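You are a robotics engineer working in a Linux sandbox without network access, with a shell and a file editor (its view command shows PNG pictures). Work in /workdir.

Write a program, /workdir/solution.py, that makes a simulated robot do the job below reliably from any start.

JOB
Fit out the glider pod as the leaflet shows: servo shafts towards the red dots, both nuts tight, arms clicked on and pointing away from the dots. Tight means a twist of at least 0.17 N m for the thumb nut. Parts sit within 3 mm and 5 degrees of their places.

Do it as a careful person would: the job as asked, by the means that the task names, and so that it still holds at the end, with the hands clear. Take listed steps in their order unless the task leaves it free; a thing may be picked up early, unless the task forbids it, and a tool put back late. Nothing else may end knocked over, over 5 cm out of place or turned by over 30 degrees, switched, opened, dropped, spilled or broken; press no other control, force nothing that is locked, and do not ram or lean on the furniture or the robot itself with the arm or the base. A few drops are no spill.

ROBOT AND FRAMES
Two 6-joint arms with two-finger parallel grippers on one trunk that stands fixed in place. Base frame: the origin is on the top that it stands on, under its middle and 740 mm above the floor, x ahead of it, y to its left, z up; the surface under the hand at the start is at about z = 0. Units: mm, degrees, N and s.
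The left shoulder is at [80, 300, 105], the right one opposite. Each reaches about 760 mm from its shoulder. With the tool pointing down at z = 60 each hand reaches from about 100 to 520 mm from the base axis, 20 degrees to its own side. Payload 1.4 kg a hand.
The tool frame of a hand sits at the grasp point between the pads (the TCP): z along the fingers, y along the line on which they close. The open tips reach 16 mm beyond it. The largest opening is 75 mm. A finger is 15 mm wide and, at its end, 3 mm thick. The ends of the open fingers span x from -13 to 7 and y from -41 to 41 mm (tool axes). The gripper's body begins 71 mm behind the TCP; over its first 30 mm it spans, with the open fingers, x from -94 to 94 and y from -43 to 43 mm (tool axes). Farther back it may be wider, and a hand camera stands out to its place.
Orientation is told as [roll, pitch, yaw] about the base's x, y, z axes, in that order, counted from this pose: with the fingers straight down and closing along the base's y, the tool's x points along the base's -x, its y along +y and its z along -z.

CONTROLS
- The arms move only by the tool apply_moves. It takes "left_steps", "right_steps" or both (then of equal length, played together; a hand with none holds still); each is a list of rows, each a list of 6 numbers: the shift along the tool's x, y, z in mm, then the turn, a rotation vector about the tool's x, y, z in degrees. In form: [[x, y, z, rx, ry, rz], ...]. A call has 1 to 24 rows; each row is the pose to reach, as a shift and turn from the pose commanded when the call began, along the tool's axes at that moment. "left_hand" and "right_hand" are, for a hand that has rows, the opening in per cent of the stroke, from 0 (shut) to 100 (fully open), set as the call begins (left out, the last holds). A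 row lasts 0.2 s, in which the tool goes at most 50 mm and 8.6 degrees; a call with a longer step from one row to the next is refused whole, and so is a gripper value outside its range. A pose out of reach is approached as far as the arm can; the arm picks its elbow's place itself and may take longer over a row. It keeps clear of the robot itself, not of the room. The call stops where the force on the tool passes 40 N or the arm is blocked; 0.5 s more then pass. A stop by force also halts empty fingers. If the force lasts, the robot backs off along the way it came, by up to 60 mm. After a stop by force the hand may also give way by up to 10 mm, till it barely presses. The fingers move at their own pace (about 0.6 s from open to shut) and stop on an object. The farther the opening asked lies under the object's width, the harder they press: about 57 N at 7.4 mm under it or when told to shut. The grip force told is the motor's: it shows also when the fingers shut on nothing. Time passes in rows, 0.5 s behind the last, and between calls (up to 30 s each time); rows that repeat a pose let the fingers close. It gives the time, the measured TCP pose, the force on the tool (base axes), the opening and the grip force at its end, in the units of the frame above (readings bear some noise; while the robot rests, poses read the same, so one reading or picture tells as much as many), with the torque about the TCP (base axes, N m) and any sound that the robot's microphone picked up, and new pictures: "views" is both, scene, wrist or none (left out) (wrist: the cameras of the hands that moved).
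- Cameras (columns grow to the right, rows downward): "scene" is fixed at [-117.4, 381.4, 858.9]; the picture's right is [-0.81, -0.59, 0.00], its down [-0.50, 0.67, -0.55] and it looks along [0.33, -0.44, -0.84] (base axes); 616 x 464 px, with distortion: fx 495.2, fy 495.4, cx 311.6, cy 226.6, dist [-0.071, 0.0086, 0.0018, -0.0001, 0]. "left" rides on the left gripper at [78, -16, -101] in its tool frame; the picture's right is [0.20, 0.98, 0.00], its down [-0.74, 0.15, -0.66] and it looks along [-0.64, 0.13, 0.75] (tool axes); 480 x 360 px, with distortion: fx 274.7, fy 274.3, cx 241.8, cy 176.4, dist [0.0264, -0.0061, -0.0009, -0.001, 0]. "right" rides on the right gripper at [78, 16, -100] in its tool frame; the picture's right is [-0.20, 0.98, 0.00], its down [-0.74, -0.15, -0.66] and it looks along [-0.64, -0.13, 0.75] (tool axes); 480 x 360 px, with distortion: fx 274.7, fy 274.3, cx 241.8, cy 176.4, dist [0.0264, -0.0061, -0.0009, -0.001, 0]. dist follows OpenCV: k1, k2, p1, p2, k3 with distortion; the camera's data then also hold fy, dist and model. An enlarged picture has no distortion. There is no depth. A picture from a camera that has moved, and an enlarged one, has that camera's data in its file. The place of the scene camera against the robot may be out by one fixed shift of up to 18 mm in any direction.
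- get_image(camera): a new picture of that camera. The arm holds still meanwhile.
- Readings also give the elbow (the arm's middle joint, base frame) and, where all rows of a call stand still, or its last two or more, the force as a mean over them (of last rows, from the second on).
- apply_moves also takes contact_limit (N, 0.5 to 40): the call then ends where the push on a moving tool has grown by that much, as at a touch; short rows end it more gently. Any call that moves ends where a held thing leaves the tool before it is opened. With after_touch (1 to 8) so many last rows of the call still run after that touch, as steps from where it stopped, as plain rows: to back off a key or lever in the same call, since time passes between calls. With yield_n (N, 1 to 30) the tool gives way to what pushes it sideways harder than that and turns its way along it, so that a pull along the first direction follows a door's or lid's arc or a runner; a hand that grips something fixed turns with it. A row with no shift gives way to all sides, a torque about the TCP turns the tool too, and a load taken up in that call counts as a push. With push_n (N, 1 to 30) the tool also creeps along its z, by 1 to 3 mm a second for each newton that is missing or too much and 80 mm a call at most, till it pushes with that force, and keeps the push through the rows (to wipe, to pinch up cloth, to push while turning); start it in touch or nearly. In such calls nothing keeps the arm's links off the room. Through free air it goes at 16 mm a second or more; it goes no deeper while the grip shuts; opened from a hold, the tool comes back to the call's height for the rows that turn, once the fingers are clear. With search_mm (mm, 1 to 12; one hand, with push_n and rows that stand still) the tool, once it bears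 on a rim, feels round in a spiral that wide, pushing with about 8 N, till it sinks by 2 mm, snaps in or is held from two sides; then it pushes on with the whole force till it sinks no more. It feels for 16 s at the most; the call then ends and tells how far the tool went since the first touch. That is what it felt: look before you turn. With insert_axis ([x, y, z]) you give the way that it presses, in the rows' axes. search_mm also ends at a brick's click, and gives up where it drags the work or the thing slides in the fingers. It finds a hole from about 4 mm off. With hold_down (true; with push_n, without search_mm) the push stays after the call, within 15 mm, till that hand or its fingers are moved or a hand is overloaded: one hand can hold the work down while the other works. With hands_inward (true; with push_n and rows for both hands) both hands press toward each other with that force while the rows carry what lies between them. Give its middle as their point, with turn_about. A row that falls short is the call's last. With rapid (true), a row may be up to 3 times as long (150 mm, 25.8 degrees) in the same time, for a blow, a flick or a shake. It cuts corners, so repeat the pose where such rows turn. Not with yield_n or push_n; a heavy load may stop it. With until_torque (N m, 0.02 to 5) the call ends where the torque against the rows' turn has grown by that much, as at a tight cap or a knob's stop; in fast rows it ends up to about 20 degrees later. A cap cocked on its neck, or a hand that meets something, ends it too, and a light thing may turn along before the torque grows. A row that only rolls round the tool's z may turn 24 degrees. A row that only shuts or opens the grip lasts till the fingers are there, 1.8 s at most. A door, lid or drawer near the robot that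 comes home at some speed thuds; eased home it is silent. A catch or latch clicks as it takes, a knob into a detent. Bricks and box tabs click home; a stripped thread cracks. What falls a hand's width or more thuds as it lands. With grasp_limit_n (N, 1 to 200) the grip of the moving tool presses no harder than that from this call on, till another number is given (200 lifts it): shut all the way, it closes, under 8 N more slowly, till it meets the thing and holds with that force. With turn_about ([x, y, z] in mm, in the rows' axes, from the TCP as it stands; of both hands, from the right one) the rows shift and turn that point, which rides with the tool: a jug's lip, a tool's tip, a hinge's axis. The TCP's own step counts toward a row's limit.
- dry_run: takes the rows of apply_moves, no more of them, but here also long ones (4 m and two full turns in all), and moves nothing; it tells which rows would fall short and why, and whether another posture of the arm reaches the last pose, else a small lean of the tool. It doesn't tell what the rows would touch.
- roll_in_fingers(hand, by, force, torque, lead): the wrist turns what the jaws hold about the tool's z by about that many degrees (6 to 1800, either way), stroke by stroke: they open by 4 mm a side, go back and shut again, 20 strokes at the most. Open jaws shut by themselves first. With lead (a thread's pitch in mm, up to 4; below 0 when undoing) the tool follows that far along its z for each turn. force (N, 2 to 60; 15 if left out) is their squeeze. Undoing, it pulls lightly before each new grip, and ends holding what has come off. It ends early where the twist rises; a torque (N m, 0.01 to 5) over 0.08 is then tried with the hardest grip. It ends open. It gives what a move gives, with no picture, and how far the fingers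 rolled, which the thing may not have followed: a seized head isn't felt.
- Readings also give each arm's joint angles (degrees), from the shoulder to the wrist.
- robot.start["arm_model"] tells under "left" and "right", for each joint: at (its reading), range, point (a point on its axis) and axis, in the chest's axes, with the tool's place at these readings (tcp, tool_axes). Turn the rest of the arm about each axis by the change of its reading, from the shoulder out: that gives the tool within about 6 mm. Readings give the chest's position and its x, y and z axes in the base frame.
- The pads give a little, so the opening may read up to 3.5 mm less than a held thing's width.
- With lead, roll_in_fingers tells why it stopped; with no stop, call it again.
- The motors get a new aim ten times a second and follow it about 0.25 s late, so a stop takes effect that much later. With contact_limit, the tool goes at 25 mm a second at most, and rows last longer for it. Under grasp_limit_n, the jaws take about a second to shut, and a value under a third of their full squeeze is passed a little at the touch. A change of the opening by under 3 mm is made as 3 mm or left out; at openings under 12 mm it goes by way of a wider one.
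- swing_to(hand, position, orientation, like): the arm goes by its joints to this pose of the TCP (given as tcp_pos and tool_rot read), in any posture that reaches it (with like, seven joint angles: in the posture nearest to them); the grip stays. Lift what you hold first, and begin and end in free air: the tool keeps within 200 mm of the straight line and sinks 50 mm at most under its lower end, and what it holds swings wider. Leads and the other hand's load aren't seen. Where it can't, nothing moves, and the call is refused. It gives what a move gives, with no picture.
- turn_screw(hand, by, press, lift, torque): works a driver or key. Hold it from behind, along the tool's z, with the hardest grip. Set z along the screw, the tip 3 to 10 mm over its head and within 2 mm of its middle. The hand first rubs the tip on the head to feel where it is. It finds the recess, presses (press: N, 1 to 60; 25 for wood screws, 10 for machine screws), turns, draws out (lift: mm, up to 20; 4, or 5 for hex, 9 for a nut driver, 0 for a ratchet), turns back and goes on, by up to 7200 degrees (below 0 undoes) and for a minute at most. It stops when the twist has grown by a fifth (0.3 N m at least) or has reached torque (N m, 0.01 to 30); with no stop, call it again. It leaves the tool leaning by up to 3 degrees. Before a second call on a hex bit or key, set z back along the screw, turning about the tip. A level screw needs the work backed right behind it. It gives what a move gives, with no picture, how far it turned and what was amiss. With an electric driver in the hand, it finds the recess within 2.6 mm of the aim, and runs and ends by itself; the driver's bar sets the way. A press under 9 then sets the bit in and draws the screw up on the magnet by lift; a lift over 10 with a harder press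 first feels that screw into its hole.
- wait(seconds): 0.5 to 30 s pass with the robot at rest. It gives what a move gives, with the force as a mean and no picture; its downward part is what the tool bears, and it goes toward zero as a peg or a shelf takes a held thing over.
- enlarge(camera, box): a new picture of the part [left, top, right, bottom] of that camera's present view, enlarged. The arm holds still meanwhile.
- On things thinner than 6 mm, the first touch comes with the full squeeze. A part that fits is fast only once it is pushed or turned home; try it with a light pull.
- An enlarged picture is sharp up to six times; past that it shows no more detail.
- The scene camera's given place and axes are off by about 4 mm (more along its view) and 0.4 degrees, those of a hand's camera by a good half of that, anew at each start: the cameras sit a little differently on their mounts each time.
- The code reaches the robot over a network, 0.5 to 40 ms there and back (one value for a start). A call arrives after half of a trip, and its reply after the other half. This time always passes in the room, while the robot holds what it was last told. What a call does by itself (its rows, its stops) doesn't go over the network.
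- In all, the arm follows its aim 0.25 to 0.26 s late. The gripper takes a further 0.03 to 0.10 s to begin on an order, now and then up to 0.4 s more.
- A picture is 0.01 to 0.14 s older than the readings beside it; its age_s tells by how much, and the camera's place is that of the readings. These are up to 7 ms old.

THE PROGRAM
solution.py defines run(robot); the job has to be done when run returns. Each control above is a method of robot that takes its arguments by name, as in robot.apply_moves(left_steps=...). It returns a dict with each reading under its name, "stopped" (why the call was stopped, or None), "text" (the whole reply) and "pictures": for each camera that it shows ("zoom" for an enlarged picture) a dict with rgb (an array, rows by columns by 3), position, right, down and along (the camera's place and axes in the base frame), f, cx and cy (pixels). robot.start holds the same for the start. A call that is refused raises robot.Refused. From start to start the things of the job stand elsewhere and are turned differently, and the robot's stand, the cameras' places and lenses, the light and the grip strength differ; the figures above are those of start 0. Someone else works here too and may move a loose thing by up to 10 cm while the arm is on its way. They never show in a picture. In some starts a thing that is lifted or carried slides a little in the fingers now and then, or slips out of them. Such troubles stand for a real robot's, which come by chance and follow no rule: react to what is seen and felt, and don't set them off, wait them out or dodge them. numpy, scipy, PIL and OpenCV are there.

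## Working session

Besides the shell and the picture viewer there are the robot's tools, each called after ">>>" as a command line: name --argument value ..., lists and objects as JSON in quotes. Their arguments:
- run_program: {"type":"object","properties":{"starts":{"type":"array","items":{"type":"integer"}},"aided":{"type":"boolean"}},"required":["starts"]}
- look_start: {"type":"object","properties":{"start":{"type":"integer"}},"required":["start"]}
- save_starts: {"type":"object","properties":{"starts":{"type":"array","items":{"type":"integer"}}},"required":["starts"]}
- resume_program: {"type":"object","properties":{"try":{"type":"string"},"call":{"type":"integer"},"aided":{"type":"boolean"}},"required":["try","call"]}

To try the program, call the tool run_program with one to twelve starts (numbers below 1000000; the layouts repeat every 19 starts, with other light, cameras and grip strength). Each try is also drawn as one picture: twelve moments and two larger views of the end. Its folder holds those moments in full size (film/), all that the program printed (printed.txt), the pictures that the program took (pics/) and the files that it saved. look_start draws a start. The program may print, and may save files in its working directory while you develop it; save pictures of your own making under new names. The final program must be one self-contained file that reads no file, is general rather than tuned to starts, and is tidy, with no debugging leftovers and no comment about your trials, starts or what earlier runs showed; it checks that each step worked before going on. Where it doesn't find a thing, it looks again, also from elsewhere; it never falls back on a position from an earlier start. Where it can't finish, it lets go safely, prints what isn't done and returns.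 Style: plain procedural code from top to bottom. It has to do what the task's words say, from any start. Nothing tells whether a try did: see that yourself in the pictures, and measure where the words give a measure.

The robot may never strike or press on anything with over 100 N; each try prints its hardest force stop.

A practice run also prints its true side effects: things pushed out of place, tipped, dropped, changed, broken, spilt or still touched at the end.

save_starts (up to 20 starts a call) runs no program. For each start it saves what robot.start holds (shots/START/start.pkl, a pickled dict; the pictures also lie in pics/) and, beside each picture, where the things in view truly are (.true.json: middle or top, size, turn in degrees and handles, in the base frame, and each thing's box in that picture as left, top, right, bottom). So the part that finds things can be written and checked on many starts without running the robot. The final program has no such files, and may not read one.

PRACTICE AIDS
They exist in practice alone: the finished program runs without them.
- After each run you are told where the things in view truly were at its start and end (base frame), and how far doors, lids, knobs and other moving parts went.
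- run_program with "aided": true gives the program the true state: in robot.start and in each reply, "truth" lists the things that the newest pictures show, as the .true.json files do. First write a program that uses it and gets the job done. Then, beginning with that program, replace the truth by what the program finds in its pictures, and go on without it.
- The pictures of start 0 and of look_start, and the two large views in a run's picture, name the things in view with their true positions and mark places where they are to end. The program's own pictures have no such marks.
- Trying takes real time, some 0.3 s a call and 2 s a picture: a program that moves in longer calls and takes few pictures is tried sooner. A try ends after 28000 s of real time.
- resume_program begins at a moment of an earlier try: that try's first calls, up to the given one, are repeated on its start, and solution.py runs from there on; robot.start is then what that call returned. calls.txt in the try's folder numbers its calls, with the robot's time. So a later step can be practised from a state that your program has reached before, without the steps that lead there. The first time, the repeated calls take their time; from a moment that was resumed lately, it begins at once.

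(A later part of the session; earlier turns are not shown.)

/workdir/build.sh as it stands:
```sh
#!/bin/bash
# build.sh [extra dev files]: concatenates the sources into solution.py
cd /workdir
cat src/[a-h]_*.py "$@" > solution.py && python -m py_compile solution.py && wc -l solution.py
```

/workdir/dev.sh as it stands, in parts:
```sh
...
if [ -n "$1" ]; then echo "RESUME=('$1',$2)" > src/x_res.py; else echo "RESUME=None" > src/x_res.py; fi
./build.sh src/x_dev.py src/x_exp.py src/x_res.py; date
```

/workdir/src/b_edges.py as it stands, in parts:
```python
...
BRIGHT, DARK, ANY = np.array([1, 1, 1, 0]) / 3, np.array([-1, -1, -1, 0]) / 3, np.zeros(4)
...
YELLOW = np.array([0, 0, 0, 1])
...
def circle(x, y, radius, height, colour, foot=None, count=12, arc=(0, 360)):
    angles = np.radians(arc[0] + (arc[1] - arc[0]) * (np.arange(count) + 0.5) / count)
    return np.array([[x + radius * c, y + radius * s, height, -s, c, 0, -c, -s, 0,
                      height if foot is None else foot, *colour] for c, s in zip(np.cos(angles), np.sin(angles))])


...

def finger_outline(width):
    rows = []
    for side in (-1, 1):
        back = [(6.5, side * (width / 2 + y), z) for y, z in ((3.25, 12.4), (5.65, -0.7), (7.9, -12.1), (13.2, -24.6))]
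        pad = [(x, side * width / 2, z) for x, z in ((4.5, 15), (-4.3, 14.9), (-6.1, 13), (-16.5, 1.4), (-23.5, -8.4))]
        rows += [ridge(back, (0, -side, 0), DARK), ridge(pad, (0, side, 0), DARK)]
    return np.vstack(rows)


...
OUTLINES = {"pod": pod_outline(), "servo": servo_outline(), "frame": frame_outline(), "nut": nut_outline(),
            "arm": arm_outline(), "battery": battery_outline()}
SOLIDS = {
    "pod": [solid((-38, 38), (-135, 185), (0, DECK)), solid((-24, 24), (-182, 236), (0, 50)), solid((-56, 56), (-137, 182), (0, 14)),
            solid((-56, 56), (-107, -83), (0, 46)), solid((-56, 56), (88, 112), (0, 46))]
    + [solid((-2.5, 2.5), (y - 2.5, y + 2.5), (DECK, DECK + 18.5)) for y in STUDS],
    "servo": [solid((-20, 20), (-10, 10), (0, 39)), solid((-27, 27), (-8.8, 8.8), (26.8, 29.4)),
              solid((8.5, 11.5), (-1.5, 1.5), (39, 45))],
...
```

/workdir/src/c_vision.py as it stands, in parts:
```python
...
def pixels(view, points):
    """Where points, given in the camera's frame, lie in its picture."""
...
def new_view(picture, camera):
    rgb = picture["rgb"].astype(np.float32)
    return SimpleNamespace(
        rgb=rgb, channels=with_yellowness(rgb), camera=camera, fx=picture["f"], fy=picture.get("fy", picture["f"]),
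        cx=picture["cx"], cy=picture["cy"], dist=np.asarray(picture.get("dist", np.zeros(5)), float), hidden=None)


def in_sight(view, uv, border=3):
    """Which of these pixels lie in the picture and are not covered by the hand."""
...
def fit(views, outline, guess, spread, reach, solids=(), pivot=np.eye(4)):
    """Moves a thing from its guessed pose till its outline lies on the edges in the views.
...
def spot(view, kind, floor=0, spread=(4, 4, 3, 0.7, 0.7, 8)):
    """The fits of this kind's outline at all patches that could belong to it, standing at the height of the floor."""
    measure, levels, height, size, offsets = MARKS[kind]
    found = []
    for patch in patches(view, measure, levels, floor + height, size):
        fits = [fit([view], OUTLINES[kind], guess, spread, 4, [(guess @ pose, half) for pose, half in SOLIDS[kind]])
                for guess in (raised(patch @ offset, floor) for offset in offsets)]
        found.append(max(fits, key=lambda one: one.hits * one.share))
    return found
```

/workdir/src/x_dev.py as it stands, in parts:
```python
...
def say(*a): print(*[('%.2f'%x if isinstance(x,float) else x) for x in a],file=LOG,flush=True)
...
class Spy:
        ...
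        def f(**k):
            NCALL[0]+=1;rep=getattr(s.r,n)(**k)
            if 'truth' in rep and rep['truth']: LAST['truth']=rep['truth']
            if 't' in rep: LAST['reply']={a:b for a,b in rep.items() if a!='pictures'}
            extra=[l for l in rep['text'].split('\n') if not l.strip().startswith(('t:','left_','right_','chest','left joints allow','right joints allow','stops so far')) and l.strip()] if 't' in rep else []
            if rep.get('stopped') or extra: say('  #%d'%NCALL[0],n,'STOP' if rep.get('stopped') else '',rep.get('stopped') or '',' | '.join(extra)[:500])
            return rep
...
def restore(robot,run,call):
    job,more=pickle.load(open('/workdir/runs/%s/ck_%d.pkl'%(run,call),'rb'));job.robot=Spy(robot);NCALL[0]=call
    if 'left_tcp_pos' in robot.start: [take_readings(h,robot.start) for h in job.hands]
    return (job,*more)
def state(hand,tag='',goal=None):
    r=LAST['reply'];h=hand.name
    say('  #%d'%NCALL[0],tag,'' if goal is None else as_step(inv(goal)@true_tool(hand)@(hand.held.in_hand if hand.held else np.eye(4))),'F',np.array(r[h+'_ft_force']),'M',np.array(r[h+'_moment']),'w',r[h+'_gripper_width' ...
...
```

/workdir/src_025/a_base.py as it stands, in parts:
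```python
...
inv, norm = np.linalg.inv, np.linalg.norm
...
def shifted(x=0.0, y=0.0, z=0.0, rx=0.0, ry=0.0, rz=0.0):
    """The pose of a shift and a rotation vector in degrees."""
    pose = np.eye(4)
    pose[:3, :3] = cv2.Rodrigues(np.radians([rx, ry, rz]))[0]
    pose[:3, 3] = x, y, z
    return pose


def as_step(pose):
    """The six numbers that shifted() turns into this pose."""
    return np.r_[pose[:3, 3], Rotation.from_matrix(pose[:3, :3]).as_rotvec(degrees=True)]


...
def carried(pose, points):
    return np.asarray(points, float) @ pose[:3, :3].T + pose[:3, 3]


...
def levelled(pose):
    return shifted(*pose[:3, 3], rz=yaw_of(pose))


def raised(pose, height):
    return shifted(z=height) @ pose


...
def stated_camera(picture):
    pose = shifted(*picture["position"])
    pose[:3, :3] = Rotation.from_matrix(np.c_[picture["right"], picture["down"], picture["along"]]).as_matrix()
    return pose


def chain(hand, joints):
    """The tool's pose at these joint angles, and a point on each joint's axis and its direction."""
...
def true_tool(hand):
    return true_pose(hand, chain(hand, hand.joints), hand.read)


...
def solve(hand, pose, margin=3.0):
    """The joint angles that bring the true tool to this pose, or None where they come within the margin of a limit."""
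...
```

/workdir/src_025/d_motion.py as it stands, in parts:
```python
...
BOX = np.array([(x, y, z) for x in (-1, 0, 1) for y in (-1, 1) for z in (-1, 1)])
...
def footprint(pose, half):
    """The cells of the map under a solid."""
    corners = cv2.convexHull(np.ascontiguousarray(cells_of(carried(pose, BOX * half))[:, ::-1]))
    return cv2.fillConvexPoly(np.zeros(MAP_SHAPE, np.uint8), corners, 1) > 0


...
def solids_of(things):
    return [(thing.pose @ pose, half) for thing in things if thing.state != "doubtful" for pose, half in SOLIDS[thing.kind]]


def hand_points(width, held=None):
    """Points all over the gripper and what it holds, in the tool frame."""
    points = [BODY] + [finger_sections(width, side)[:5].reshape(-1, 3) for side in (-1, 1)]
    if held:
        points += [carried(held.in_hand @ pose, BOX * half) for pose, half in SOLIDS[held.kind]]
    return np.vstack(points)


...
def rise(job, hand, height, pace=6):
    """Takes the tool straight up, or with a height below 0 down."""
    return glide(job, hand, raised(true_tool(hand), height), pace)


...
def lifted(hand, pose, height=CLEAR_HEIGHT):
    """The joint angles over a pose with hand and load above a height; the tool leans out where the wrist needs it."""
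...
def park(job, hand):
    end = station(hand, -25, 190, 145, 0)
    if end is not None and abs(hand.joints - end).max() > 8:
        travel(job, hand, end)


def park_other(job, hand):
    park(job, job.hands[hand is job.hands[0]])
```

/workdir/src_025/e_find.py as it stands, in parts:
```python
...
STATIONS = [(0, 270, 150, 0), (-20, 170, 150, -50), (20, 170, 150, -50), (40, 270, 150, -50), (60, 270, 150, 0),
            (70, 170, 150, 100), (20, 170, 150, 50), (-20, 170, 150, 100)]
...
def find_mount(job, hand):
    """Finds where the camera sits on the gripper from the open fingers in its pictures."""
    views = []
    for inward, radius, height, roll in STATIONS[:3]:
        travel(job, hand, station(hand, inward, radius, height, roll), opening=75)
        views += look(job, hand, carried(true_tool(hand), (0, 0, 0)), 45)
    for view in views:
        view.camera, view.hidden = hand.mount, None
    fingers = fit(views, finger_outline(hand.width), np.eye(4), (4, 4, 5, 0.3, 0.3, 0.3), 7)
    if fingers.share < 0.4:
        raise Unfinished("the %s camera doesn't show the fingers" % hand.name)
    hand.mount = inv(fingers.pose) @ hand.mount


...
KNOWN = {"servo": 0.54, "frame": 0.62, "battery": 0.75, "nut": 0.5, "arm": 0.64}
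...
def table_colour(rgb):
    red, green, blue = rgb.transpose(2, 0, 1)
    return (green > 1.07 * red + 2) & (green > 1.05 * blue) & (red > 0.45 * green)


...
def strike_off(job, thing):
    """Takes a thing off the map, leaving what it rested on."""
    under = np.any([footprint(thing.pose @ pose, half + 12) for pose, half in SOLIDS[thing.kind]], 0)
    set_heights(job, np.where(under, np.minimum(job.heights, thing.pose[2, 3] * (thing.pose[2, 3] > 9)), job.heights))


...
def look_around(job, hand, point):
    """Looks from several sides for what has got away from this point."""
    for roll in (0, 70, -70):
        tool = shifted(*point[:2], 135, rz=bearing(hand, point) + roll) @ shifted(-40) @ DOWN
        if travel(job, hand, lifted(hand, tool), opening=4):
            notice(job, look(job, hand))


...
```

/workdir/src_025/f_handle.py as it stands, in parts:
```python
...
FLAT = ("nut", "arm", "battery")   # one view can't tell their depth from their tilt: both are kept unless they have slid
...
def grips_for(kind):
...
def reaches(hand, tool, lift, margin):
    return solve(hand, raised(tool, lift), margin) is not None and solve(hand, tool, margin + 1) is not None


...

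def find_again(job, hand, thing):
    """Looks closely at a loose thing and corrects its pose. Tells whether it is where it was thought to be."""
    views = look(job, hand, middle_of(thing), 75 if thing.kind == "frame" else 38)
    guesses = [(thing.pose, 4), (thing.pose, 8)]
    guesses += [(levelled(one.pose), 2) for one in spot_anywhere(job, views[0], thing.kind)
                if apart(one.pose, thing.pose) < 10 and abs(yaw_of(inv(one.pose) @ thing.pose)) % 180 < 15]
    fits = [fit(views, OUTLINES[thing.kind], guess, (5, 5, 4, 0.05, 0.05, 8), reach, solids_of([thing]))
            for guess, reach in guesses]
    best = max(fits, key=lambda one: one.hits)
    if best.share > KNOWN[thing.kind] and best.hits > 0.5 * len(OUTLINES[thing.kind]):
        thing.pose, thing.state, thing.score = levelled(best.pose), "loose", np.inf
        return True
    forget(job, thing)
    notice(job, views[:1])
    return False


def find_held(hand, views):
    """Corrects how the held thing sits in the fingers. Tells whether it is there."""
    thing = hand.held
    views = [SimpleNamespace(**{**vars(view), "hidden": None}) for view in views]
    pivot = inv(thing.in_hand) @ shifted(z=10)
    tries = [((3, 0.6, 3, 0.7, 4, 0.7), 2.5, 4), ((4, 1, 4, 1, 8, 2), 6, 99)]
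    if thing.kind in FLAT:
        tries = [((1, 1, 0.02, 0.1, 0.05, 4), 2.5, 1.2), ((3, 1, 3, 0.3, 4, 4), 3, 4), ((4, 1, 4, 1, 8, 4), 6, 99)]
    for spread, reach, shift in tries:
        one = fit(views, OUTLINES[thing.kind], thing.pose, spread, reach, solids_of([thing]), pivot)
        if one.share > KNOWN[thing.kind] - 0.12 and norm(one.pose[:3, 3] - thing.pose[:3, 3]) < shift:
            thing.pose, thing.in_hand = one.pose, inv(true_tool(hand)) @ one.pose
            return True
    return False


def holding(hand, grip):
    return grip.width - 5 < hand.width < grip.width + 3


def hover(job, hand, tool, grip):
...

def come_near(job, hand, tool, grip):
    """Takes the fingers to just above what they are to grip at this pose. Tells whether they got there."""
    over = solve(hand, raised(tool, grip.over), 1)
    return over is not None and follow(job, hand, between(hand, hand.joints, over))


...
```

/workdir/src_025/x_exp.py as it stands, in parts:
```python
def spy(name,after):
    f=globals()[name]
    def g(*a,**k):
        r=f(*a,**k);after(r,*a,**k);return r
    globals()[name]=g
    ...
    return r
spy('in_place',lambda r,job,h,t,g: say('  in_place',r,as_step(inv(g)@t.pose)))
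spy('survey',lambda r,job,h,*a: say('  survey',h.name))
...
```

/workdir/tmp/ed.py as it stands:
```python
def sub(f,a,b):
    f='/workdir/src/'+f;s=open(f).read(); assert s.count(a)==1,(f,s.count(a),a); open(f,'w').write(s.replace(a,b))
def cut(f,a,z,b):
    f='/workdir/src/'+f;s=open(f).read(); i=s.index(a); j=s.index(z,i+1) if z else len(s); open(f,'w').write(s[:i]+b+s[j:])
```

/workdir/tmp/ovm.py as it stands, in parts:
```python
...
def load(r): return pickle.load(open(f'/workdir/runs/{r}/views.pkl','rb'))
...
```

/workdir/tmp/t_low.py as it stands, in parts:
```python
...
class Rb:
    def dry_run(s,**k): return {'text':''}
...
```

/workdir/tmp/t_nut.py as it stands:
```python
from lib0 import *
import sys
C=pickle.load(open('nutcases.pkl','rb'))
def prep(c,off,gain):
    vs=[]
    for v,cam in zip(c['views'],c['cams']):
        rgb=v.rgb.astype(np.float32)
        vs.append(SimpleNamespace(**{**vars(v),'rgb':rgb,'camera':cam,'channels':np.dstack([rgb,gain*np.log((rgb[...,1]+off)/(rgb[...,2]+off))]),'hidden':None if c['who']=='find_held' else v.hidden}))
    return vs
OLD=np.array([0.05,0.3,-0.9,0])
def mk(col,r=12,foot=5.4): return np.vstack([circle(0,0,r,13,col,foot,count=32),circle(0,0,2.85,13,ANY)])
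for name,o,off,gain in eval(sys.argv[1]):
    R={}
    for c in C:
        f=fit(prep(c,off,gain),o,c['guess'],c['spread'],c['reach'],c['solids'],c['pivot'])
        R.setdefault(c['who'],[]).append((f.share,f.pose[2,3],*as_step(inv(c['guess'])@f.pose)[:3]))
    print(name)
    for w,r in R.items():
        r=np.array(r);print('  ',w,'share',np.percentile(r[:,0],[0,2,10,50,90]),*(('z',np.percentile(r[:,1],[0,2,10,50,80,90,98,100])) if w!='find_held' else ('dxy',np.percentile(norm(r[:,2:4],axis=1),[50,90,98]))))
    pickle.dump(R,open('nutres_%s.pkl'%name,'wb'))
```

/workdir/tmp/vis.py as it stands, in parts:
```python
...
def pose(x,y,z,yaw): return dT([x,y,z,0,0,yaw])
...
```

View /workdir/tmp/a.png

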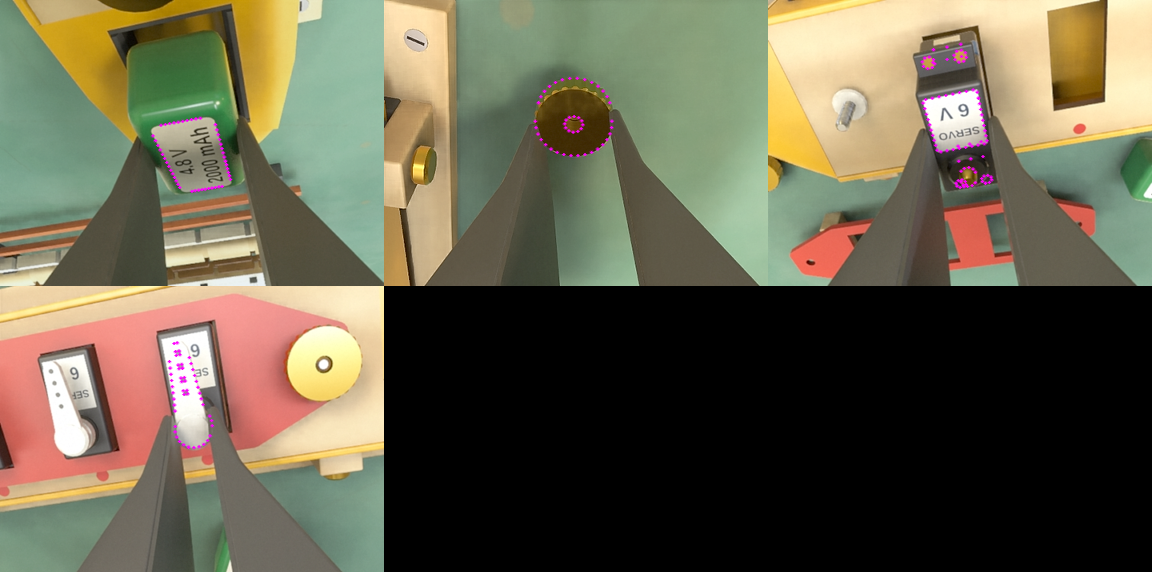

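```bash
cd /workdir/tmp && python - <<'E'
from ed import *
cut('f_handle.py','def find_held','def holding','''def find_held(hand, views):
    """Corrects how the held thing sits in the fingers, down which it may have slid. Tells whether it is there."""
    thing = hand.held
    views = [SimpleNamespace(**{**vars(view), "hidden": None}) for view in views]
    pivot = inv(thing.in_hand) @ shifted(z=10)
    tries = [(0, (3, 0.6, 3, 0.7, 4, 0.7), 2.5, 4)]
    if thing.kind in FLAT:
        tries = [(0, (1, 1, 0.02, 0.1, 0.05, 4), 2.5, 1.2), (0, (3, 1, 3, 0.3, 4, 4), 3, 4)]
    best, needed = None, KNOWN[thing.kind] - 0.16
    for sunk, spread, reach, shift in tries + [(sunk, (4, 1, 4, 1, 8, 4), 6, 20) for sunk in (0, 6)]:
        guess = raised(thing.pose, -sunk)
        one = fit(views, OUTLINES[thing.kind], guess, spread, reach, solids_at(thing.kind, guess), pivot)
        if one.share > needed and norm(one.pose[:3, 3] - thing.pose[:3, 3]) < shift:
            best, needed = one.pose, one.share + 0.2
    if best is not None:
        thing.pose, thing.in_hand = best, inv(true_tool(hand)) @ best
    return best is not None


''')
sub('b_edges.py','''def finger_outline(width):''','''def solids_at(kind, pose):
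    return [(pose @ place, half) for place, half in SOLIDS[kind]]


def finger_outline(width):''')
sub('c_vision.py','[(guess @ pose, half) for pose, half in SOLIDS[kind]])','solids_at(kind, guess))')
sub('d_motion.py','[(thing.pose @ pose, half) for thing in things if thing.state != "doubtful" for pose, half in SOLIDS[thing.kind]]','[one for thing in things if thing.state != "doubtful" for one in solids_at(thing.kind, thing.pose)]')
sub('d_motion.py','[carried(held.in_hand @ pose, BOX * half) for pose, half in SOLIDS[held.kind]]','[carried(pose, BOX * half) for pose, half in solids_at(held.kind, held.in_hand)]')
sub('e_find.py','[footprint(thing.pose @ pose, half + 12) for pose, half in SOLIDS[thing.kind]]','[footprint(pose, half + 12) for pose, half in solids_at(thing.kind, thing.pose)]')
sub('f_handle.py','''def find_again(job''','''def settled(view, pose):
    """A nut's size tells its distance poorly: where the table shows round it, its pose is slid down the line of sight onto that."""
    ring = pixels(view, carried(inv(view.camera) @ pose, circle(0, 0, 15, 13, ANY, count=24)[:, :3]))
    ring = ring[in_sight(view, ring)].astype(int)
    if table_colour(view.rgb)[ring[:, 1], ring[:, 0]].sum() < 13:
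        return pose
    sight = carried(pose, (0, 0, 13)) - view.camera[:3, 3]
    return shifted(*sight * (np.clip(pose[2, 3], -2, 1) - pose[2, 3]) / sight[2]) @ pose


def find_again(job''')
sub('f_handle.py','''        thing.pose, thing.state, thing.score = levelled(best.pose), "loose", np.inf
''','''        pose = settled(views[1], best.pose) if thing.kind == "nut" else best.pose
        thing.pose, thing.state, thing.score = levelled(pose), "loose", np.inf
''')
sub('e_find.py','''    views = []
    for inward, radius, height, roll in STATIONS:
''','''    views = []
    park_other(job, hand)
    for inward, radius, height, roll in STATIONS:
''')
sub('e_find.py','''    for roll in (0, 70, -70):
''','''    park_other(job, hand)
    for roll in (0, 70, -70):
''')
E
cat > t_set.py <<'E'
exec(open('t_nut.py').read().split('for name,o')[0])
o=mk(YELLOW);R=[]
for c in C:
    if c['who']!='find_again': continue
    vs=prep(c,40,110);f=fit(vs,o,c['guess'],c['spread'],c['reach'],c['solids'],c['pivot'])
    if f.share>.5:
        view=vs[1];ring = pixels(view, carried(inv(view.camera) @ f.pose, circle(0, 0, 15, 13, ANY, count=24)[:, :3]))
        ring = ring[in_sight(view, ring)].astype(int);n=table_colour(view.rgb)[ring[:, 1], ring[:, 0]].sum()
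        R.append(n)
        if n<17: print(c['run'],c['view'],n,len(ring),f.pose[:3,3])
print(np.bincount(R))
E
OMP_NUM_THREADS=1 python t_set.py
```

```text
022_112 111 14 24 [ 135.43 -356.49    5.01]
022_112 112 14 24 [ 135.39 -356.23    5.53]
022_112 113 14 24 [ 135.42 -356.31    5.26]
022_113 88 5 24 [ 252.59 -283.38    8.15]
022_113 89 5 24 [ 252.39 -283.46    8.07]
024_112 57 14 24 [ 122.55 -196.31    6.33]
024_112 58 12 24 [ 122.64 -196.24    6.73]
024_112 59 8 24 [ 122.83 -196.2     6.99]
024_112 60 12 24 [ 122.98 -196.19    7.25]
025_123 88 8 24 [ 247.77 -205.12   10.92]
025_123 89 7 24 [ 247.94 -205.07    8.77]
025_144 71 0 24 [ 343.69 -170.07    8.73]
025_144 72 0 24 [ 343.26 -169.04    6.53]
025_144 73 0 24 [ 342.91 -168.19    9.6 ]
025_144 74 0 24 [ 344.07 -168.2     7.47]
025_144 81 14 24 [358.72   3.12  -0.44]
025_146 98 15 24 [ 398.93 -243.47   10.22]
025_146 99 15 24 [ 398.55 -243.82    8.42]
[  4   0   0   0   0   2   0   1   2   0   0   0   2   0   5   2   0   0   5   5  33  21  15  16 113]
```

```bash
cd /workdir/tmp && python - <<'E'
from ed import *
sub('f_handle.py','.sum() < 13:','.sum() < 18:')
sub('x_exp.py','''spy('in_place\'''','''spy('come_near',lambda r,job,h,tool,g: state(h,'near %s %s'%(r,h.joints),raised(tool,g.over)))
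_glide=glide
def glide(job,hand,target,*a,**k):
    r=_glide(job,hand,target,*a,**k)
    if sys._getframe(1).f_code.co_name=='grasp' and norm(true_tool(hand)[:3,3]-target[:3,3])>3: state(hand,'  off %s'%hand.joints,target)
    return r
spy('in_place\'''')
E
cd .. && ./dev.sh 025_start112 354
```

```text
1585 solution.py
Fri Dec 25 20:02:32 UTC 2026
```

>>> resume_program --try "025_start112" --call 354

```text
start 112: the program ran to its end; ended at 1289 s after 861 calls; force stops 0; side effects: none; picture: runs/026_start112/film.png
truly, at the start (base frame, mm): standard servo middle [256.0, 293.0, 23.0], turned 45.0 degrees; standard servo middle [258.0, 108.0, 23.0], turned 21.0 degrees; standard servo middle [320.0, 121.0, 23.0], turned -161.0 degrees; clamp frame middle [314.0, -85.0, 18.0], turned -90.0 degrees; receiver battery middle [290.0, 211.0, 15.0], turned -170.0 degrees; servo arm middle [286.0, -243.0, 21.0], turned -90.0 degrees; thumb nut middle [121.0, -199.0, 7.0], turned -40.0 degrees; thumb nut middle [129.0, -355.0, 7.0], turned 127.0 degrees; top spar middle [294.0, 343.0, 15.0], turned 0.0 degrees; top spar middle [294.0, 374.0, 15.0], turned 0.0 degrees; trailing edge strip middle [294.0, 405.0, 18.0], turned 0.0 degrees; leading edge strip middle [294.0, 436.0, 20.0], turned 0.0 degrees; slotted spar middle [294.0, 467.0, 19.0], turned 0.0 degrees; slotted spar middle [294.0, 498.0, 19.0], turned 0.0 degrees; glider leaflet middle [527.0, 70.0, 133.0], turned -96.0 degrees
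truly, at the end (base frame, mm): standard servo middle [185.0, 0.0, 53.0], turned -90.0 degrees; standard servo middle [185.0, 45.0, 53.0], turned -90.0 degrees; standard servo middle [185.0, -45.0, 53.0], turned -90.0 degrees; clamp frame middle [186.0, 0.0, 60.0], turned -90.0 degrees; receiver battery middle [290.0, 211.0, 15.0], turned -170.0 degrees; servo arm middle [234.0, -243.0, 21.0], turned -90.0 degrees; servo arm middle [286.0, -243.0, 21.0], turned -90.0 degrees; thumb nut middle [185.0, -90.0, 69.0], turned -21.0 degrees; thumb nut middle [129.0, -355.0, 7.0], turned 127.0 degrees; top spar middle [294.0, 374.0, 15.0], turned 0.0 degrees; trailing edge strip middle [294.0, 405.0, 18.0], turned 0.0 degrees; top spar middle [294.0, 343.0, 15.0], turned 0.0 degrees; leading edge strip middle [294.0, 436.0, 20.0], turned 0.0 degrees; slotted spar middle [294.0, 467.0, 19.0], turned 0.0 degrees; slotted spar middle [294.0, 498.0, 19.0], turned 0.0 degrees; wing joiner rod middle [367.0, 625.0, 24.0], turned -90.0 degrees
Stopped: no nut is to be found within reach. Not fitted: nut (1), arm (3), battery (1).
```

```bash
cd /workdir && grep -v "find_held\|relocate\|twist" runs/026_start112/log.txt | cut -c1-210 | head -70
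```

```text
  survey left
  survey right
WAY #470 nut right 24 -34 False [ 137.96 -358.46   -0.54] 109.51
  #471 apply_moves   right hand out of reach, approached as far as the arm can: row 9 (row 9: the arm would meet the robot's body; short by 5.0 mm and 3.0 degrees)
    v16 find_again sh 0.73 64 [ 3.71  1.92  3.59  0.    0.   -0.01]
    v16 find_again sh 0.70 62 [ 3.85  1.93  4.31  0.    0.   -0.01]
  #475 apply_moves   right hand out of reach, approached as far as the arm can: row 3 (row 3: the arm would meet the robot's body; short by 10.0 mm and 4.0 degrees)
  #475 near True [-61.8  -7.7 131.4  79.   81.6   1.2] [ 20.17  -0.36 -37.94  -5.72 -11.32  -4.73] F [0.6 1.7 1.8] M [ 0.05  0.   -0.03] w 43.70 0.10 t 471.60
    v17 find_again sh 0.81 71 [ 0.1  -0.42  5.39  0.    0.   -0.01]
    v17 find_again sh 0.82 72 [ 0.11 -0.42  5.4   0.    0.   -0.01]
  #479 apply_moves   right hand out of reach, approached as far as the arm can: row 1 (row 1: the arm would meet the robot's body; short by 11.0 mm and 4.0 degrees)
  #479 near True [-61.6  -7.6 131.4  79.1  81.6   1.2] [ 20.72  -0.48 -37.43  -5.65 -11.22  -4.81] F [-0.8 -0.7  1.1] M [ 0.05 -0.03  0.02] w 43.70 0.10 t 473.40
    v18 find_again sh 0.75 66 [ 0.54 -0.06  5.2   0.    0.   -0.01]
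    v18 find_again sh 0.76 67 [ 0.54 -0.06  5.19  0.    0.   -0.01]
  #483 apply_moves   right hand out of reach, approached as far as the arm can: row 1 (row 1: the arm would meet the robot's body; short by 13.0 mm and 4.0 degrees)
  #483 near True [-61.6  -7.6 131.4  79.1  81.6   1.2] [ 20.71  -0.5  -37.31  -5.65 -11.22  -4.81] F [-1.3 -0.5  0.3] M [ 0.04  0.   -0.01] w 43.70 0.10 t 475.20
    v19 find_again sh 0.74 65 [ 0.54 -0.04  4.99  0.    0.   -0.01]
    v19 find_again sh 0.74 65 [ 0.54 -0.04  4.97  0.    0.   -0.01]
  #486 pick False  F [-0.7 -0.9  1.2] M [-0.01 -0.04  0.  ] w 43.70 0.00 t 476.30
WAY #513 nut left 24 34 False [ 124.76 -200.71   -1.48] 93.98
    v20 find_again sh 0.91 20 [ 1.48 -0.55  0.3   0.    0.   -0.  ]
    v20 find_again sh 0.86 19 [ 1.55 -0.5   0.37  0.   -0.   -0.  ]
  #518 pick False  F [-0.6  2.6 -0.6] M [ 0.02  0.01 -0.02] w 44.30 0.00 t 490.80
  around [ 124.76 -200.71   -1.48] [('battery', 286, 217, 1), ('nut', 136, -356, 1), ('arm', 251, -240, 17), ('arm', 198, -241, 18), ('arm', 303, -239, 17), ('nut', 129, -199, -6)]
WAY #562 nut left 24 24 False [ 129.24 -198.86   -5.85] 5.74
    v24 find_again sh 0.13 8 [-0.04  0.14  0.02 -0.    0.   -0.  ]
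    v24 find_again sh 0.63 39 [-6.41  3.65  9.88 -0.    0.   -0.01]
  #568 apply_moves   left hand out of reach, approached as far as the arm can: row 3 (row 3: the arm would meet the robot's body; short by 25.0 mm and 0.0 degrees)
  #568 near True [83.3 40.7 62.8 53.1 93.5  6. ] [-13.28   1.15 -17.3   -0.01   0.35  -0.  ] F [ 0.  -3.1  1. ] M [ 0.   -0.01  0.01] w 44.50 0.00 t 530.00
    v25 find_again sh 0.82 72 [-0.38  0.46 -0.54 -0.    0.    0.  ]
    v25 find_again sh 0.83 73 [-0.37  0.45 -0.55 -0.    0.    0.  ]
  #572 apply_moves   left hand out of reach, approached as far as the arm can: row 1 (row 1: the arm would meet the robot's body; short by 24.0 mm and 0.0 degrees)
  #572 near True [83.3 40.7 62.8 53.1 93.5  6. ] [-12.45   1.09 -20.77  -0.01   0.35  -0.  ] F [-0.1 -2.2  0.7] M [0.03 0.   0.  ] w 44.50 0.00 t 531.90
    v26 find_again sh 0.81 71 [-0.68  2.26  2.23 -0.    0.   -0.  ]
    v26 find_again sh 0.83 73 [-0.7   2.3   2.28 -0.    0.   -0.  ]
  #576 apply_moves   left hand out of reach, approached as far as the arm can: row 1 (row 1: the arm would meet the robot's body; short by 24.0 mm and 0.0 degrees)
  #576 near True [83.3 40.7 62.8 53.1 93.5  6. ] [-12.45   0.94 -20.77  -0.01   0.35  -0.  ] F [-0.1 -2.7  0.5] M [ 0.02  0.02 -0.04] w 44.50 0.20 t 533.70
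    v27 find_again sh 0.85 75 [-0.85  2.4   2.44 -0.    0.   -0.  ]
    v27 find_again sh 0.85 75 [-0.84  2.37  2.41 -0.    0.   -0.  ]
  #579 pick False  F [ 0.5 -2.  -0.9] M [ 0.02 -0.01  0.02] w 44.50 0.20 t 534.70
WAY #614 nut right 24 -12 False [ 123.15 -197.85    1.  ] 5.72
    v28 find_again sh 0.80 70 [ 1.43 -0.75  3.69 -0.    0.   -0.  ]
    v28 find_again sh 0.83 73 [ 1.49 -0.77  3.42 -0.    0.   -0.  ]
  #619 near True [ 38.6 -13.4 139.7  64.   84.5  29.4] [ 0.74  0.83 -1.6   0.05 -0.21 -0.13] F [0.8 0.2 1.2] M [-0.04  0.04  0.03] w 43.70 0.20 t 550.30
    v29 find_again sh 0.77 68 [ 0.33  0.7  -0.57 -0.    0.    0.  ]
    v29 find_again sh 0.75 66 [ 0.43  0.68 -0.8  -0.    0.    0.  ]
  #623   off [ 38.7 -12.  141.2  61.   84.4  29.3] [ 0.39  1.15 -3.13 -0.   -0.2  -0.32] F [-1.7 -3.8  5.8] M [ 0.3  -0.37 -0.03] w 43.50 0.00 t 552.30
  #624   off [ 37.9 -11.8 141.4  60.7  83.6  28.7] [ 1.07  1.82 -7.74 -0.91  0.33 -0.12] F [-0.1 -1.2 13.2] M [ 0.64 -0.7  -0.16] w 43.30 0.10 t 553.50
  #625 pick False  F [ 0.9 -1.8 -2.2] M [ 0.03 -0.03  0.06] w 43.70 0.10 t 554.80
  survey left
  survey right
WAY #740 nut right 24 0 True [ 125.87 -197.93    0.43] 5.72
    v46 find_again sh 0.73 64 [-0.33 -0.07  4.3   0.    0.   -0.01]
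    v46 find_again sh 0.74 65 [-0.33 -0.08  4.33  0.    0.   -0.01]
  #746 apply_moves   right hand out of reach, approached as far as the arm can: row 3 (row 3: the arm would meet the robot's body; short by 12.0 mm and 0.0 degrees)
  #746 near True [ 76.7 -27.5 142.7  63.8  91.8 -51.9] [ -1.95  -3.23 -12.19   0.61  -0.24  -0.22] F [1.  0.5 1.3] M [-0.04 -0.02 -0.04] w 43.50 0.10 t 658.10
    v47 find_again sh 0.64 56 [ 0.08  0.29  0.41 -0.   -0.   -0.  ]
    v47 find_again sh 0.64 56 [ 0.09  0.27  0.44 -0.   -0.   -0.  ]
  #750 apply_moves   right hand out of reach, approached as far as the arm can: row 1 (row 1: the arm would meet the robot's body; short by 13.0 mm and 1.0 degrees)
  #750 near True [ 76.7 -27.5 142.7  63.8  91.8 -51.9] [ -1.49  -2.82 -12.09   0.51  -0.24  -0.22] F [1.2 0.8 1.7] M [-0.05  0.   -0.04] w 43.50 0.00 t 659.90
    v48 find_again sh 0.70 62 [ 0.16 -0.31  0.54 -0.   -0.   -0.  ]
    v48 find_again sh 0.70 62 [ 0.16 -0.31  0.55 -0.   -0.   -0.  ]
  #754 apply_moves   right hand out of reach, approached as far as the arm can: row 1 (row 1: the arm would meet the robot's body; short by 12.0 mm and 1.0 degrees)
  #754 near True [ 76.7 -27.5 142.7  63.8  91.8 -51.9] [ -1.44  -2.7  -12.09   0.51  -0.24  -0.22] F [0.9 0.8 1.3] M [-0.09  0.05 -0.01] w 43.30 0.00 t 661.70
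    v49 find_again sh 0.74 65 [ 0.12 -0.26  0.48 -0.    0.   -0.  ]
    v49 find_again sh 0.74 65 [ 0.16 -0.3   0.56 -0.    0.   -0.  ]
  #757 pick False  F [0.7 1.1 2. ] M [-0.07  0.02 -0.02] w 43.30 0.10 t 662.70
WAY #794 nut right 24 0 True [ 124.99 -196.05    1.  ] 5.71
    v50 find_again sh 0.75 66 [ 1.9  -2.09 -1.84 -0.    0.    0.  ]
    v50 find_again sh 0.75 66 [ 1.86 -2.08 -1.74 -0.    0.    0.  ]
```

```bash
cd /workdir && python - <<'E'
import pickle,re,collections,numpy as np
np.set_printoptions(precision=0,suppress=True,linewidth=200)
R=pickle.load(open('runs/023_start112/R.pkl','rb'))
print(R[0][-1].keys())
seen=set()
for name,x,y,lean,turn,q,r in R:
    if (x,y)==(129,-355) and name=='right' or (x,y)==(121,-199) and lean in(0,-12) and turn%40==0: print(name,x,lean,turn,q,r['text'][:330].replace('\n',' | '))
E
grep -v "find_held\|relocate\|twist\|find_again" runs/026_start112/log.txt | cut -c1-170 | tail -n +45 | grep -v survey | head -30
```

```text
dict_keys(['stopped', 'text', 'right hand would fall short', 'pictures'])
right 129 -12 0 [-20. -16. 146.  61.  94. -20.] right hand would fall short: row 6, 7, 8 (row 6: the arm would meet the robot's body; short by 3.0 mm and 1.0 degrees; no clear posture reaches the last pose from here; it does with the tool turned by [0.0, 30.0, 0.0] degrees about the base axes)
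right 129 -12 20 [-11. -19. 148.  61.  96. -30.] right hand would fall short: row 6, 7, 8 (row 6: the arm would meet the robot's body; short by 13.0 mm and 6.0 degrees; no clear posture reaches the last pose from here; it does with the tool turned by [6.0, 14.0, -2.0] degrees about the base axes)
right 129 -12 260 [-68. -20. 149.  61.  84.  32.] right hand would fall short: row 6, 7, 8 (row 6: the arm would meet the robot's body; short by 13.0 mm and 11.0 degrees; no clear posture reaches the last pose from here)
right 129 -12 280 [-58. -16. 146.  61.  86.  21.] right hand would fall short: row 6, 7, 8 (row 6: the arm would meet the robot's body; short by 5.0 mm and 3.0 degrees; no clear posture reaches the last pose from here)
right 129 -12 300 [-49. -14. 145.  61.  88.  11.] right hand would fall short: row 7, 8 (row 7: the arm would meet the robot's body; short by 37.0 mm and 0.0 degrees; no clear posture reaches the last pose from here)
right 129 -12 320 [-39. -13. 144.  61.  90.   1.] right hand would fall short: row 7, 8 (row 7: the arm would meet the robot's body; short by 58.0 mm and 0.0 degrees; no clear posture reaches the last pose from here; it does with the tool turned by [-22.0, 19.0, 6.0] degrees about the base axes)
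right 129 -12 340 [-30. -14. 145.  61.  92. -10.] right hand would fall short: row 7, 8 (row 7: the arm would meet the robot's body; short by 63.0 mm and 0.0 degrees; no clear posture reaches the last pose from here; it does with the tool turned by [10.0, 28.0, 0.0] degrees about the base axes)
right 129 -24 0 [-17.  -1. 140.  64.  97. -15.] right hand would fall short: row 6, 7, 8 (row 6: the arm would meet the robot's body; short by 9.0 mm and 2.0 degrees; no clear posture reaches the last pose from here; it does with the tool turned by [10.0, 11.0, -4.0] degrees about the base axes)
right 129 -24 20 [ -5.  -5. 144.  63. 100. -23.] right hand would fall short: row 6, 7, 8 (row 6: the arm would meet the robot's body; short by 25.0 mm and 9.0 degrees; no clear posture reaches the last pose from here; it does with the tool turned by [6.0, 13.0, -4.0] degrees about the base axes)
right 129 -24 40 [  7. -10. 148.  63. 103. -31.] right hand would fall short: row 6, 7, 8 (row 6: the arm would meet the robot's body; short by 19.0 mm and 10.0 degrees; no clear posture reaches the last pose from here; it does with the tool turned by [1.0, 14.0, -4.0] degrees about the base axes)
right 129 -24 240 [-86. -11. 148.  63.  77.  32.] right hand would fall short: row 5, 6, 7, 8 (row 5: the arm would meet the robot's body; short by 21.0 mm and 15.0 degrees; no clear posture reaches the last pose from here)
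right 129 -24 260 [-74.  -5. 144.  63.  80.  24.] right hand would fall short: row 5, 6, 7, 8 (row 5: the arm would meet the robot's body; short by 9.0 mm and 6.0 degrees; no clear posture reaches the last pose from here)
right 129 -24 280 [-62.  -2. 141.  64.  83.  16.] right hand would fall short: row 6, 7, 8 (row 6: the arm would meet the robot's body; short by 23.0 mm and 10.0 degrees; no clear posture reaches the last pose from here)
right 129 -24 300 [-51.   1. 139.  64.  86.   9.] right hand would fall short: row 7, 8 (row 7: the arm would meet the robot's body; short by 40.0 mm and 5.0 degrees; no clear posture reaches the last pose from here)
right 129 -24 320 [-39.   2. 138.  65.  90.   1.] right hand would fall short: row 7, 8 (row 7: the arm would meet the robot's body; short by 52.0 mm and 7.0 degrees; no clear posture reaches the last pose from here; it does with the tool turned by [-1.0, 14.0, 4.0] degrees about the base axes)
right 129 -24 340 [-28.   1. 138.  64.  93.  -7.] right hand would fall short: row 7, 8 (row 7: the arm would meet the robot's body; short by 69.0 mm and 9.0 degrees; no clear posture reaches the last pose from here; it does with the tool turned by [5.0, 14.0, 0.0] degrees about the base axes)
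right 129 -34 0 [-15.  10. 136.  67.  98. -12.] right hand would fall short: row 8 (row 8: the arm would meet the robot's body; short by 18.0 mm and 0.0 degrees; no clear posture reaches the last pose from here; it does with the tool turned by [0.0, 15.0, 0.0] degrees about the base axes)
right 129 -34 20 [ -2.   7. 139.  65. 102. -19.] right hand would fall short: row 6, 7, 8 (row 6: the arm would meet the robot's body; short by 10.0 mm and 4.0 degrees; no clear posture reaches the last pose from here; it does with the tool turned by [-5.0, 14.0, 0.0] degrees about the base axes)
right 129 -34 40 [ 11.   2. 144.  64. 106. -25.] right hand would fall short: row 6, 7, 8 (row 6: the arm would meet the robot's body; short by 8.0 mm and 5.0 degrees; no clear posture reaches the last pose from here; it does with the tool turned by [0.0, 14.0, -6.0] degrees about the base axes)
right 129 -34 240 [-90.   2. 145.  64.  74.  26.] right hand would fall short: row 5, 6, 7, 8 (row 5: the arm would meet the robot's body; short by 22.0 mm and 16.0 degrees; no clear posture reaches the last pose from here)
right 129 -34 260 [-77.   7. 140.  65.  77.  20.] right hand would fall short: row 5, 6, 7, 8 (row 5: the arm would meet the robot's body; short by 9.0 mm and 6.0 degrees; no clear posture reaches the last pose from here)
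right 129 -34 280 [-64.  10. 136.  67.  81.  13.] right hand would fall short: row 6, 7, 8 (row 6: the arm would meet the robot's body; short by 22.0 mm and 12.0 degrees; no clear posture reaches the last pose from here)
right 129 -34 300 [-52.  12. 133.  68.  85.   7.] right hand would fall short: row 7, 8 (row 7: the arm would meet the robot's body; short by 44.0 mm and 16.0 degrees; no clear posture reaches the last pose from here; it does with the tool turned by [13.0, 7.0, 0.0] degrees about the base axes)
right 129 -34 320 [-39.  13. 133.  68.  90.   0.] right hand would fall short: row 7, 8 (row 7: the arm would meet the robot's body; short by 35.0 mm and 10.0 degrees; another posture of the arm reaches the last pose)
right 129 -34 340 [-27.  12. 133.  68.  94.  -6.] right hand would fall short: row 6, 7, 8 (row 6: the arm would meet the robot's body; short by 3.0 mm and 0.0 degrees; no clear posture reaches the last pose from here; it does with the tool turned by [-5.0, 13.0, 6.0] degrees about the base axes)
right 129 -45 0 [-14.  23. 130.  71. 100. -10.] every row is in reach
right 129 -45 20 [ -0.  20. 135.  69. 104. -15.] every row is in reach
right 129 -45 40 [ 14.  16. 140.  66. 108. -19.] right hand would fall short: row 8 (row 8: the arm would meet the robot's body; short by 18.0 mm and 2.0 degrees; no clear posture reaches the last pose from here; it does with the tool turned by [-10.0, 12.0, 0.0] degrees about the base axes)
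right 129 -45 60 [ 29.  11. 147.  63. 111. -23.] right hand would fall short: row 5, 6, 7, 8 (row 5: the arm would meet the robot's body; short by 5.0 mm and 4.0 degrees; no clear posture reaches the last pose from here; it does with the tool turned by [-5.0, 12.0, -7.0] degrees about the base axes)
right 129 -45 220 [-109.   10.  148.   63.   68.   23.] right hand would fall short: row 4, 5, 6, 7, 8 (row 4: the arm would meet the robot's body; short by 17.0 mm and 13.0 degrees; no clear posture reaches the last pose from here)
right 129 -45 240 [-93.  15. 141.  66.  71.  20.] right hand would fall short: row 5, 6, 7, 8 (row 5: the arm would meet the robot's body; short by 21.0 mm and 18.0 degrees; no clear posture reaches the last pose from here)
right 129 -45 260 [-79.  19. 135.  69.  75.  15.] right hand would fall short: row 5, 6, 7, 8 (row 5: the arm would meet the robot's body; short by 10.0 mm and 7.0 degrees; no clear posture reaches the last pose from here)
right 129 -45 280 [-65.  22. 131.  71.  80.  10.] right hand would fall short: row 6, 7, 8 (row 6: the arm would meet the robot's body; short by 21.0 mm and 12.0 degrees; no clear posture reaches the last pose from here)
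right 129 -45 300 [-52.  24. 128.  73.  85.   5.] right hand would fall short: row 6, 7 (row 6: the arm would meet the robot's body; short by 12.0 mm and 5.0 degrees; another posture of the arm reaches the last pose)
right 129 -45 320 [-39.  25. 127.  73.  90.   0.] right hand would fall short: row 7, 8 (row 7: the arm would meet the robot's body; short by 76.0 mm and 34.0 degrees; another posture of the arm reaches the last pose)
right 129 -45 340 [-27.  24. 128.  73.  95.  -5.] right hand would fall short: row 7, 8 (row 7: the arm would meet the robot's body; short by 87.0 mm and 45.0 degrees; another posture of the arm reaches the last pose)
right 129 -55 0 [-13.  33. 126.  76. 100.  -7.] every row is in reach
right 129 -55 20 [  1.  31. 130.  73. 105. -11.] every row is in reach
right 129 -55 40 [ 16.  27. 136.  69. 110. -15.] every row is in reach
right 129 -55 60 [ 31.  23. 143.  65. 113. -17.] right hand would fall short: row 5, 6, 7, 8 (row 5: the arm would meet the robot's body; short by 3.0 mm and 3.0 degrees; no clear posture reaches the last pose from here; it does with the tool turned by [-6.0, 11.0, -9.0] degrees about the base axes)
right 129 -55 220 [-111.   23.  144.   64.   67.   18.] right hand would fall short: row 4, 5, 6, 7, 8 (row 4: the arm would meet the robot's body; short by 18.0 mm and 14.0 degrees; no clear posture reaches the last pose from here)
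right 129 -55 240 [-95.  27. 137.  68.  70.  15.] right hand would fall short: row 5, 6, 7, 8 (row 5: the arm would meet the robot's body; short by 22.0 mm and 20.0 degrees; no clear posture reaches the last pose from here; it does with the tool turned by [26.0, -15.0, 0.0] degrees about the base axes)
right 129 -55 260 [-80.  30. 131.  72.  74.  12.] right hand would fall short: row 5, 6, 7, 8 (row 5: the arm would meet the robot's body; short by 11.0 mm and 8.0 degrees; no clear posture reaches the last pose from here; it does with the tool turned by [30.0, -5.0, 0.0] degrees about the base axes)
right 129 -55 280 [-66.  33. 126.  75.  79.   8.] right hand would fall short: row 6, 7, 8 (row 6: the arm would meet the robot's body; short by 20.0 mm and 14.0 degrees; no clear posture reaches the last pose from here; it does with the tool turned by [23.0, -8.0, -17.0] degrees about the base axes)
right 129 -55 300 [-53.  34. 123.  77.  84.   4.] right hand would fall short: row 6, 7 (row 6: the arm would meet the robot's body; short by 12.0 mm and 6.0 degrees; another posture of the arm reaches the last pose)
right 129 -55 320 [-40.  35. 122.  78.  90.   0.] right hand would fall short: row 7, 8 (row 7: the arm would meet the robot's body; short by 79.0 mm and 44.0 degrees; another posture of the arm reaches the last pose)
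right 129 -55 340 [-26.  35. 123.  77.  95.  -4.] every row is in reach
right 121 0 0 [ 44. -25. 148.  57.  90.  44.] right hand would fall short: row 7, 8 (row 7: the arm would meet the robot's body; short by 16.0 mm and 0.0 degrees; another posture of the arm reaches the last pose)
right 121 0 40 [ 54. -21. 146.  55.  90.  14.] right hand would fall short: row 8 (row 8: the arm would meet the robot's body; short by 12.0 mm and 0.0 degrees; no clear posture reaches the last pose from here; it does with the tool turned by [-12.0, -10.0, 0.0] degrees about the base axes)
right 121 0 80 [ 65. -21. 146.  55.  90. -15.] right hand would fall short: row 7, 8 (row 7: the arm would meet the robot's body; short by 46.0 mm and 0.0 degrees; no clear posture reaches the last pose from here)
right 121 0 120 [ 74. -26. 149.  57.  90. -46.] right hand would fall short: row 7, 8 (row 7: the arm would meet the robot's body; short by 37.0 mm and 0.0 degrees; no clear posture reaches the last pose from here)
right 121 -12 0 [ 35. -13. 144.  59.  83.  35.] every row is in reach
right 121 -12 40 [ 51.  -7. 139.  59.  88.  11.] every row is in reach
right 121 -12 80 [ 67.  -7. 139.  59.  93. -12.] right hand would fall short: row 7, 8 (row 7: the arm would meet the robot's body; short by 34.0 mm and 0.0 degrees; no clear posture reaches the last pose from here; it does with the tool turned by [-15.0, 3.0, 0.0] degrees about the base axes)
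right 121 -12 120 [ 83. -13. 144.  59.  97. -36.] right hand would fall short: row 7, 8 (row 7: the arm would meet the robot's body; short by 37.0 mm and 0.0 degrees; no clear posture reaches the last pose from here)
  #910 apply_moves STOP stopped in row 7 (right hand): the torque grew by the amount asked; the commanded pose is now the measured one stopped in row 7 (right hand): the 
  screw True
    v56 in_place sh 0.62 55 [-0.01  0.28 -0.13 -0.05  0.    0.  ]
  in_place True [-0.01  0.28 -0.13 -0.05  0.    0.  ]
CK 923
WAY #1005 nut right 24 -24 False [ 135.8  -356.46    1.  ] 109.49
  #1010 apply_moves   right hand out of reach, approached as far as the arm can: row 2 (row 2: the arm would meet the robot's body; short by 19.0 mm and 3.0 degrees)
  #1010 near True [-59.4 -12.1 132.7  78.6  84.3   6.8] [ 15.67  -0.07 -40.2   -3.22  -4.76  -1.16] F [-0.7  2.1  0.6] M [ 0.01  0.01 -0.02] w 43.70 0.10 t 1027.30
  #1014 apply_moves   right hand out of reach, approached as far as the arm can: row 1 (row 1: the arm would meet the robot's body; short by 8.0 mm and 1.0 degrees)
  #1014   off [-59.3 -12.1 132.8  78.6  84.2   6.8] [ 20.54  -0.99 -50.62  -3.21  -4.76  -1.16] F [-0.1 -0.5  1.1] M [0.04 0.01 0.02] w 43.70 0.00 t 1029.10
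  #1015 apply_moves   right hand out of reach, approached as far as the arm can: row 2 (row 2: the arm would meet the robot's body; short by 6.0 mm and 1.0 degrees)
  #1015   off [-59.3 -12.1 132.8  78.6  84.2   6.8] [ 22.58  -0.99 -55.19  -3.21  -4.76  -1.16] F [-0.7  0.4  1. ] M [ 0.02 -0.03  0.02] w 43.70 0.10 t 1030.00
  #1016 pick False  F [-0.6 -0.3 -1.5] M [-0.02  0.    0.02] w 43.70 0.00 t 1031.40
END 1215
```

```bash
cd /workdir && sed -n '1,3p;268,272p' runs/026_start112/calls.txt; wc -l runs/026_start112/calls.txt; grep -n "^62[0-6] " runs/026_start112/calls.txt; cat > src/x_t1.py <<'E'

def run(robot):
    job=restore(robot,'025_start112',354)[0];hand=job.hands[1]
    r=robot.get_image(camera='scene')['pictures']['scene']
    v=new_view(r,stated_camera(r));u=pixels(v,carried(inv(v.camera),(140,-180,60)))
    robot.enlarge(camera='scene',box=[int(u[0]-70),int(u[1]-52),int(u[0]+70),int(u[1]+52)])
    robot.get_image(camera='right')
    say(true_tool(hand),hand.joints,job.pod.pose,hand.errors)
    rise(job,hand,30);park(job,job.hands[0]);park(job,hand)
    nut=[t for t in job.things if t.kind=='nut' and t.pose[1,3]<-300][0];nut.pose=shifted(135.8,-356.46,1,rz=109.49)
    for g in grips_for('nut'):
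        tool=nut.pose@g.pose
        if reaches(hand,tool,g.over,2.5) and g.lean<0:
            over,end=lifted(hand,tool),solve(hand,shifted(-4,0,-3)@tool,0)
            if over is None or end is None: continue
            path=[*np.linspace(hand.joints, over, 7)[1:], *np.linspace(over, end, 4)[1:]]
            rows=[as_step(inv(chain(hand, hand.joints)[0]) @ chain(hand, joints)[0]).tolist() for joints in path]
            say(g.lean,g.turn,over,end,robot.dry_run(right_steps=rows)['text'][:150])
E
./build.sh src/x_dev.py src/x_t1.py
```

```text
1 1.5 s apply_moves
2 2.5 s wait
3 2.6 s get_image
268 301.7 s apply_moves
269 302.6 s apply_moves
270 304.1 s apply_moves
271 305.1 s wait
272 305.1 s get_image
1215 runs/026_start112/calls.txt
620:620 551.3 s wait
621:621 551.4 s get_image
622:622 551.4 s enlarge
623:623 552.3 s apply_moves
624:624 553.5 s apply_moves
625:625 554.8 s apply_moves
626:626 555.4 s dry_run
1542 solution.py
```

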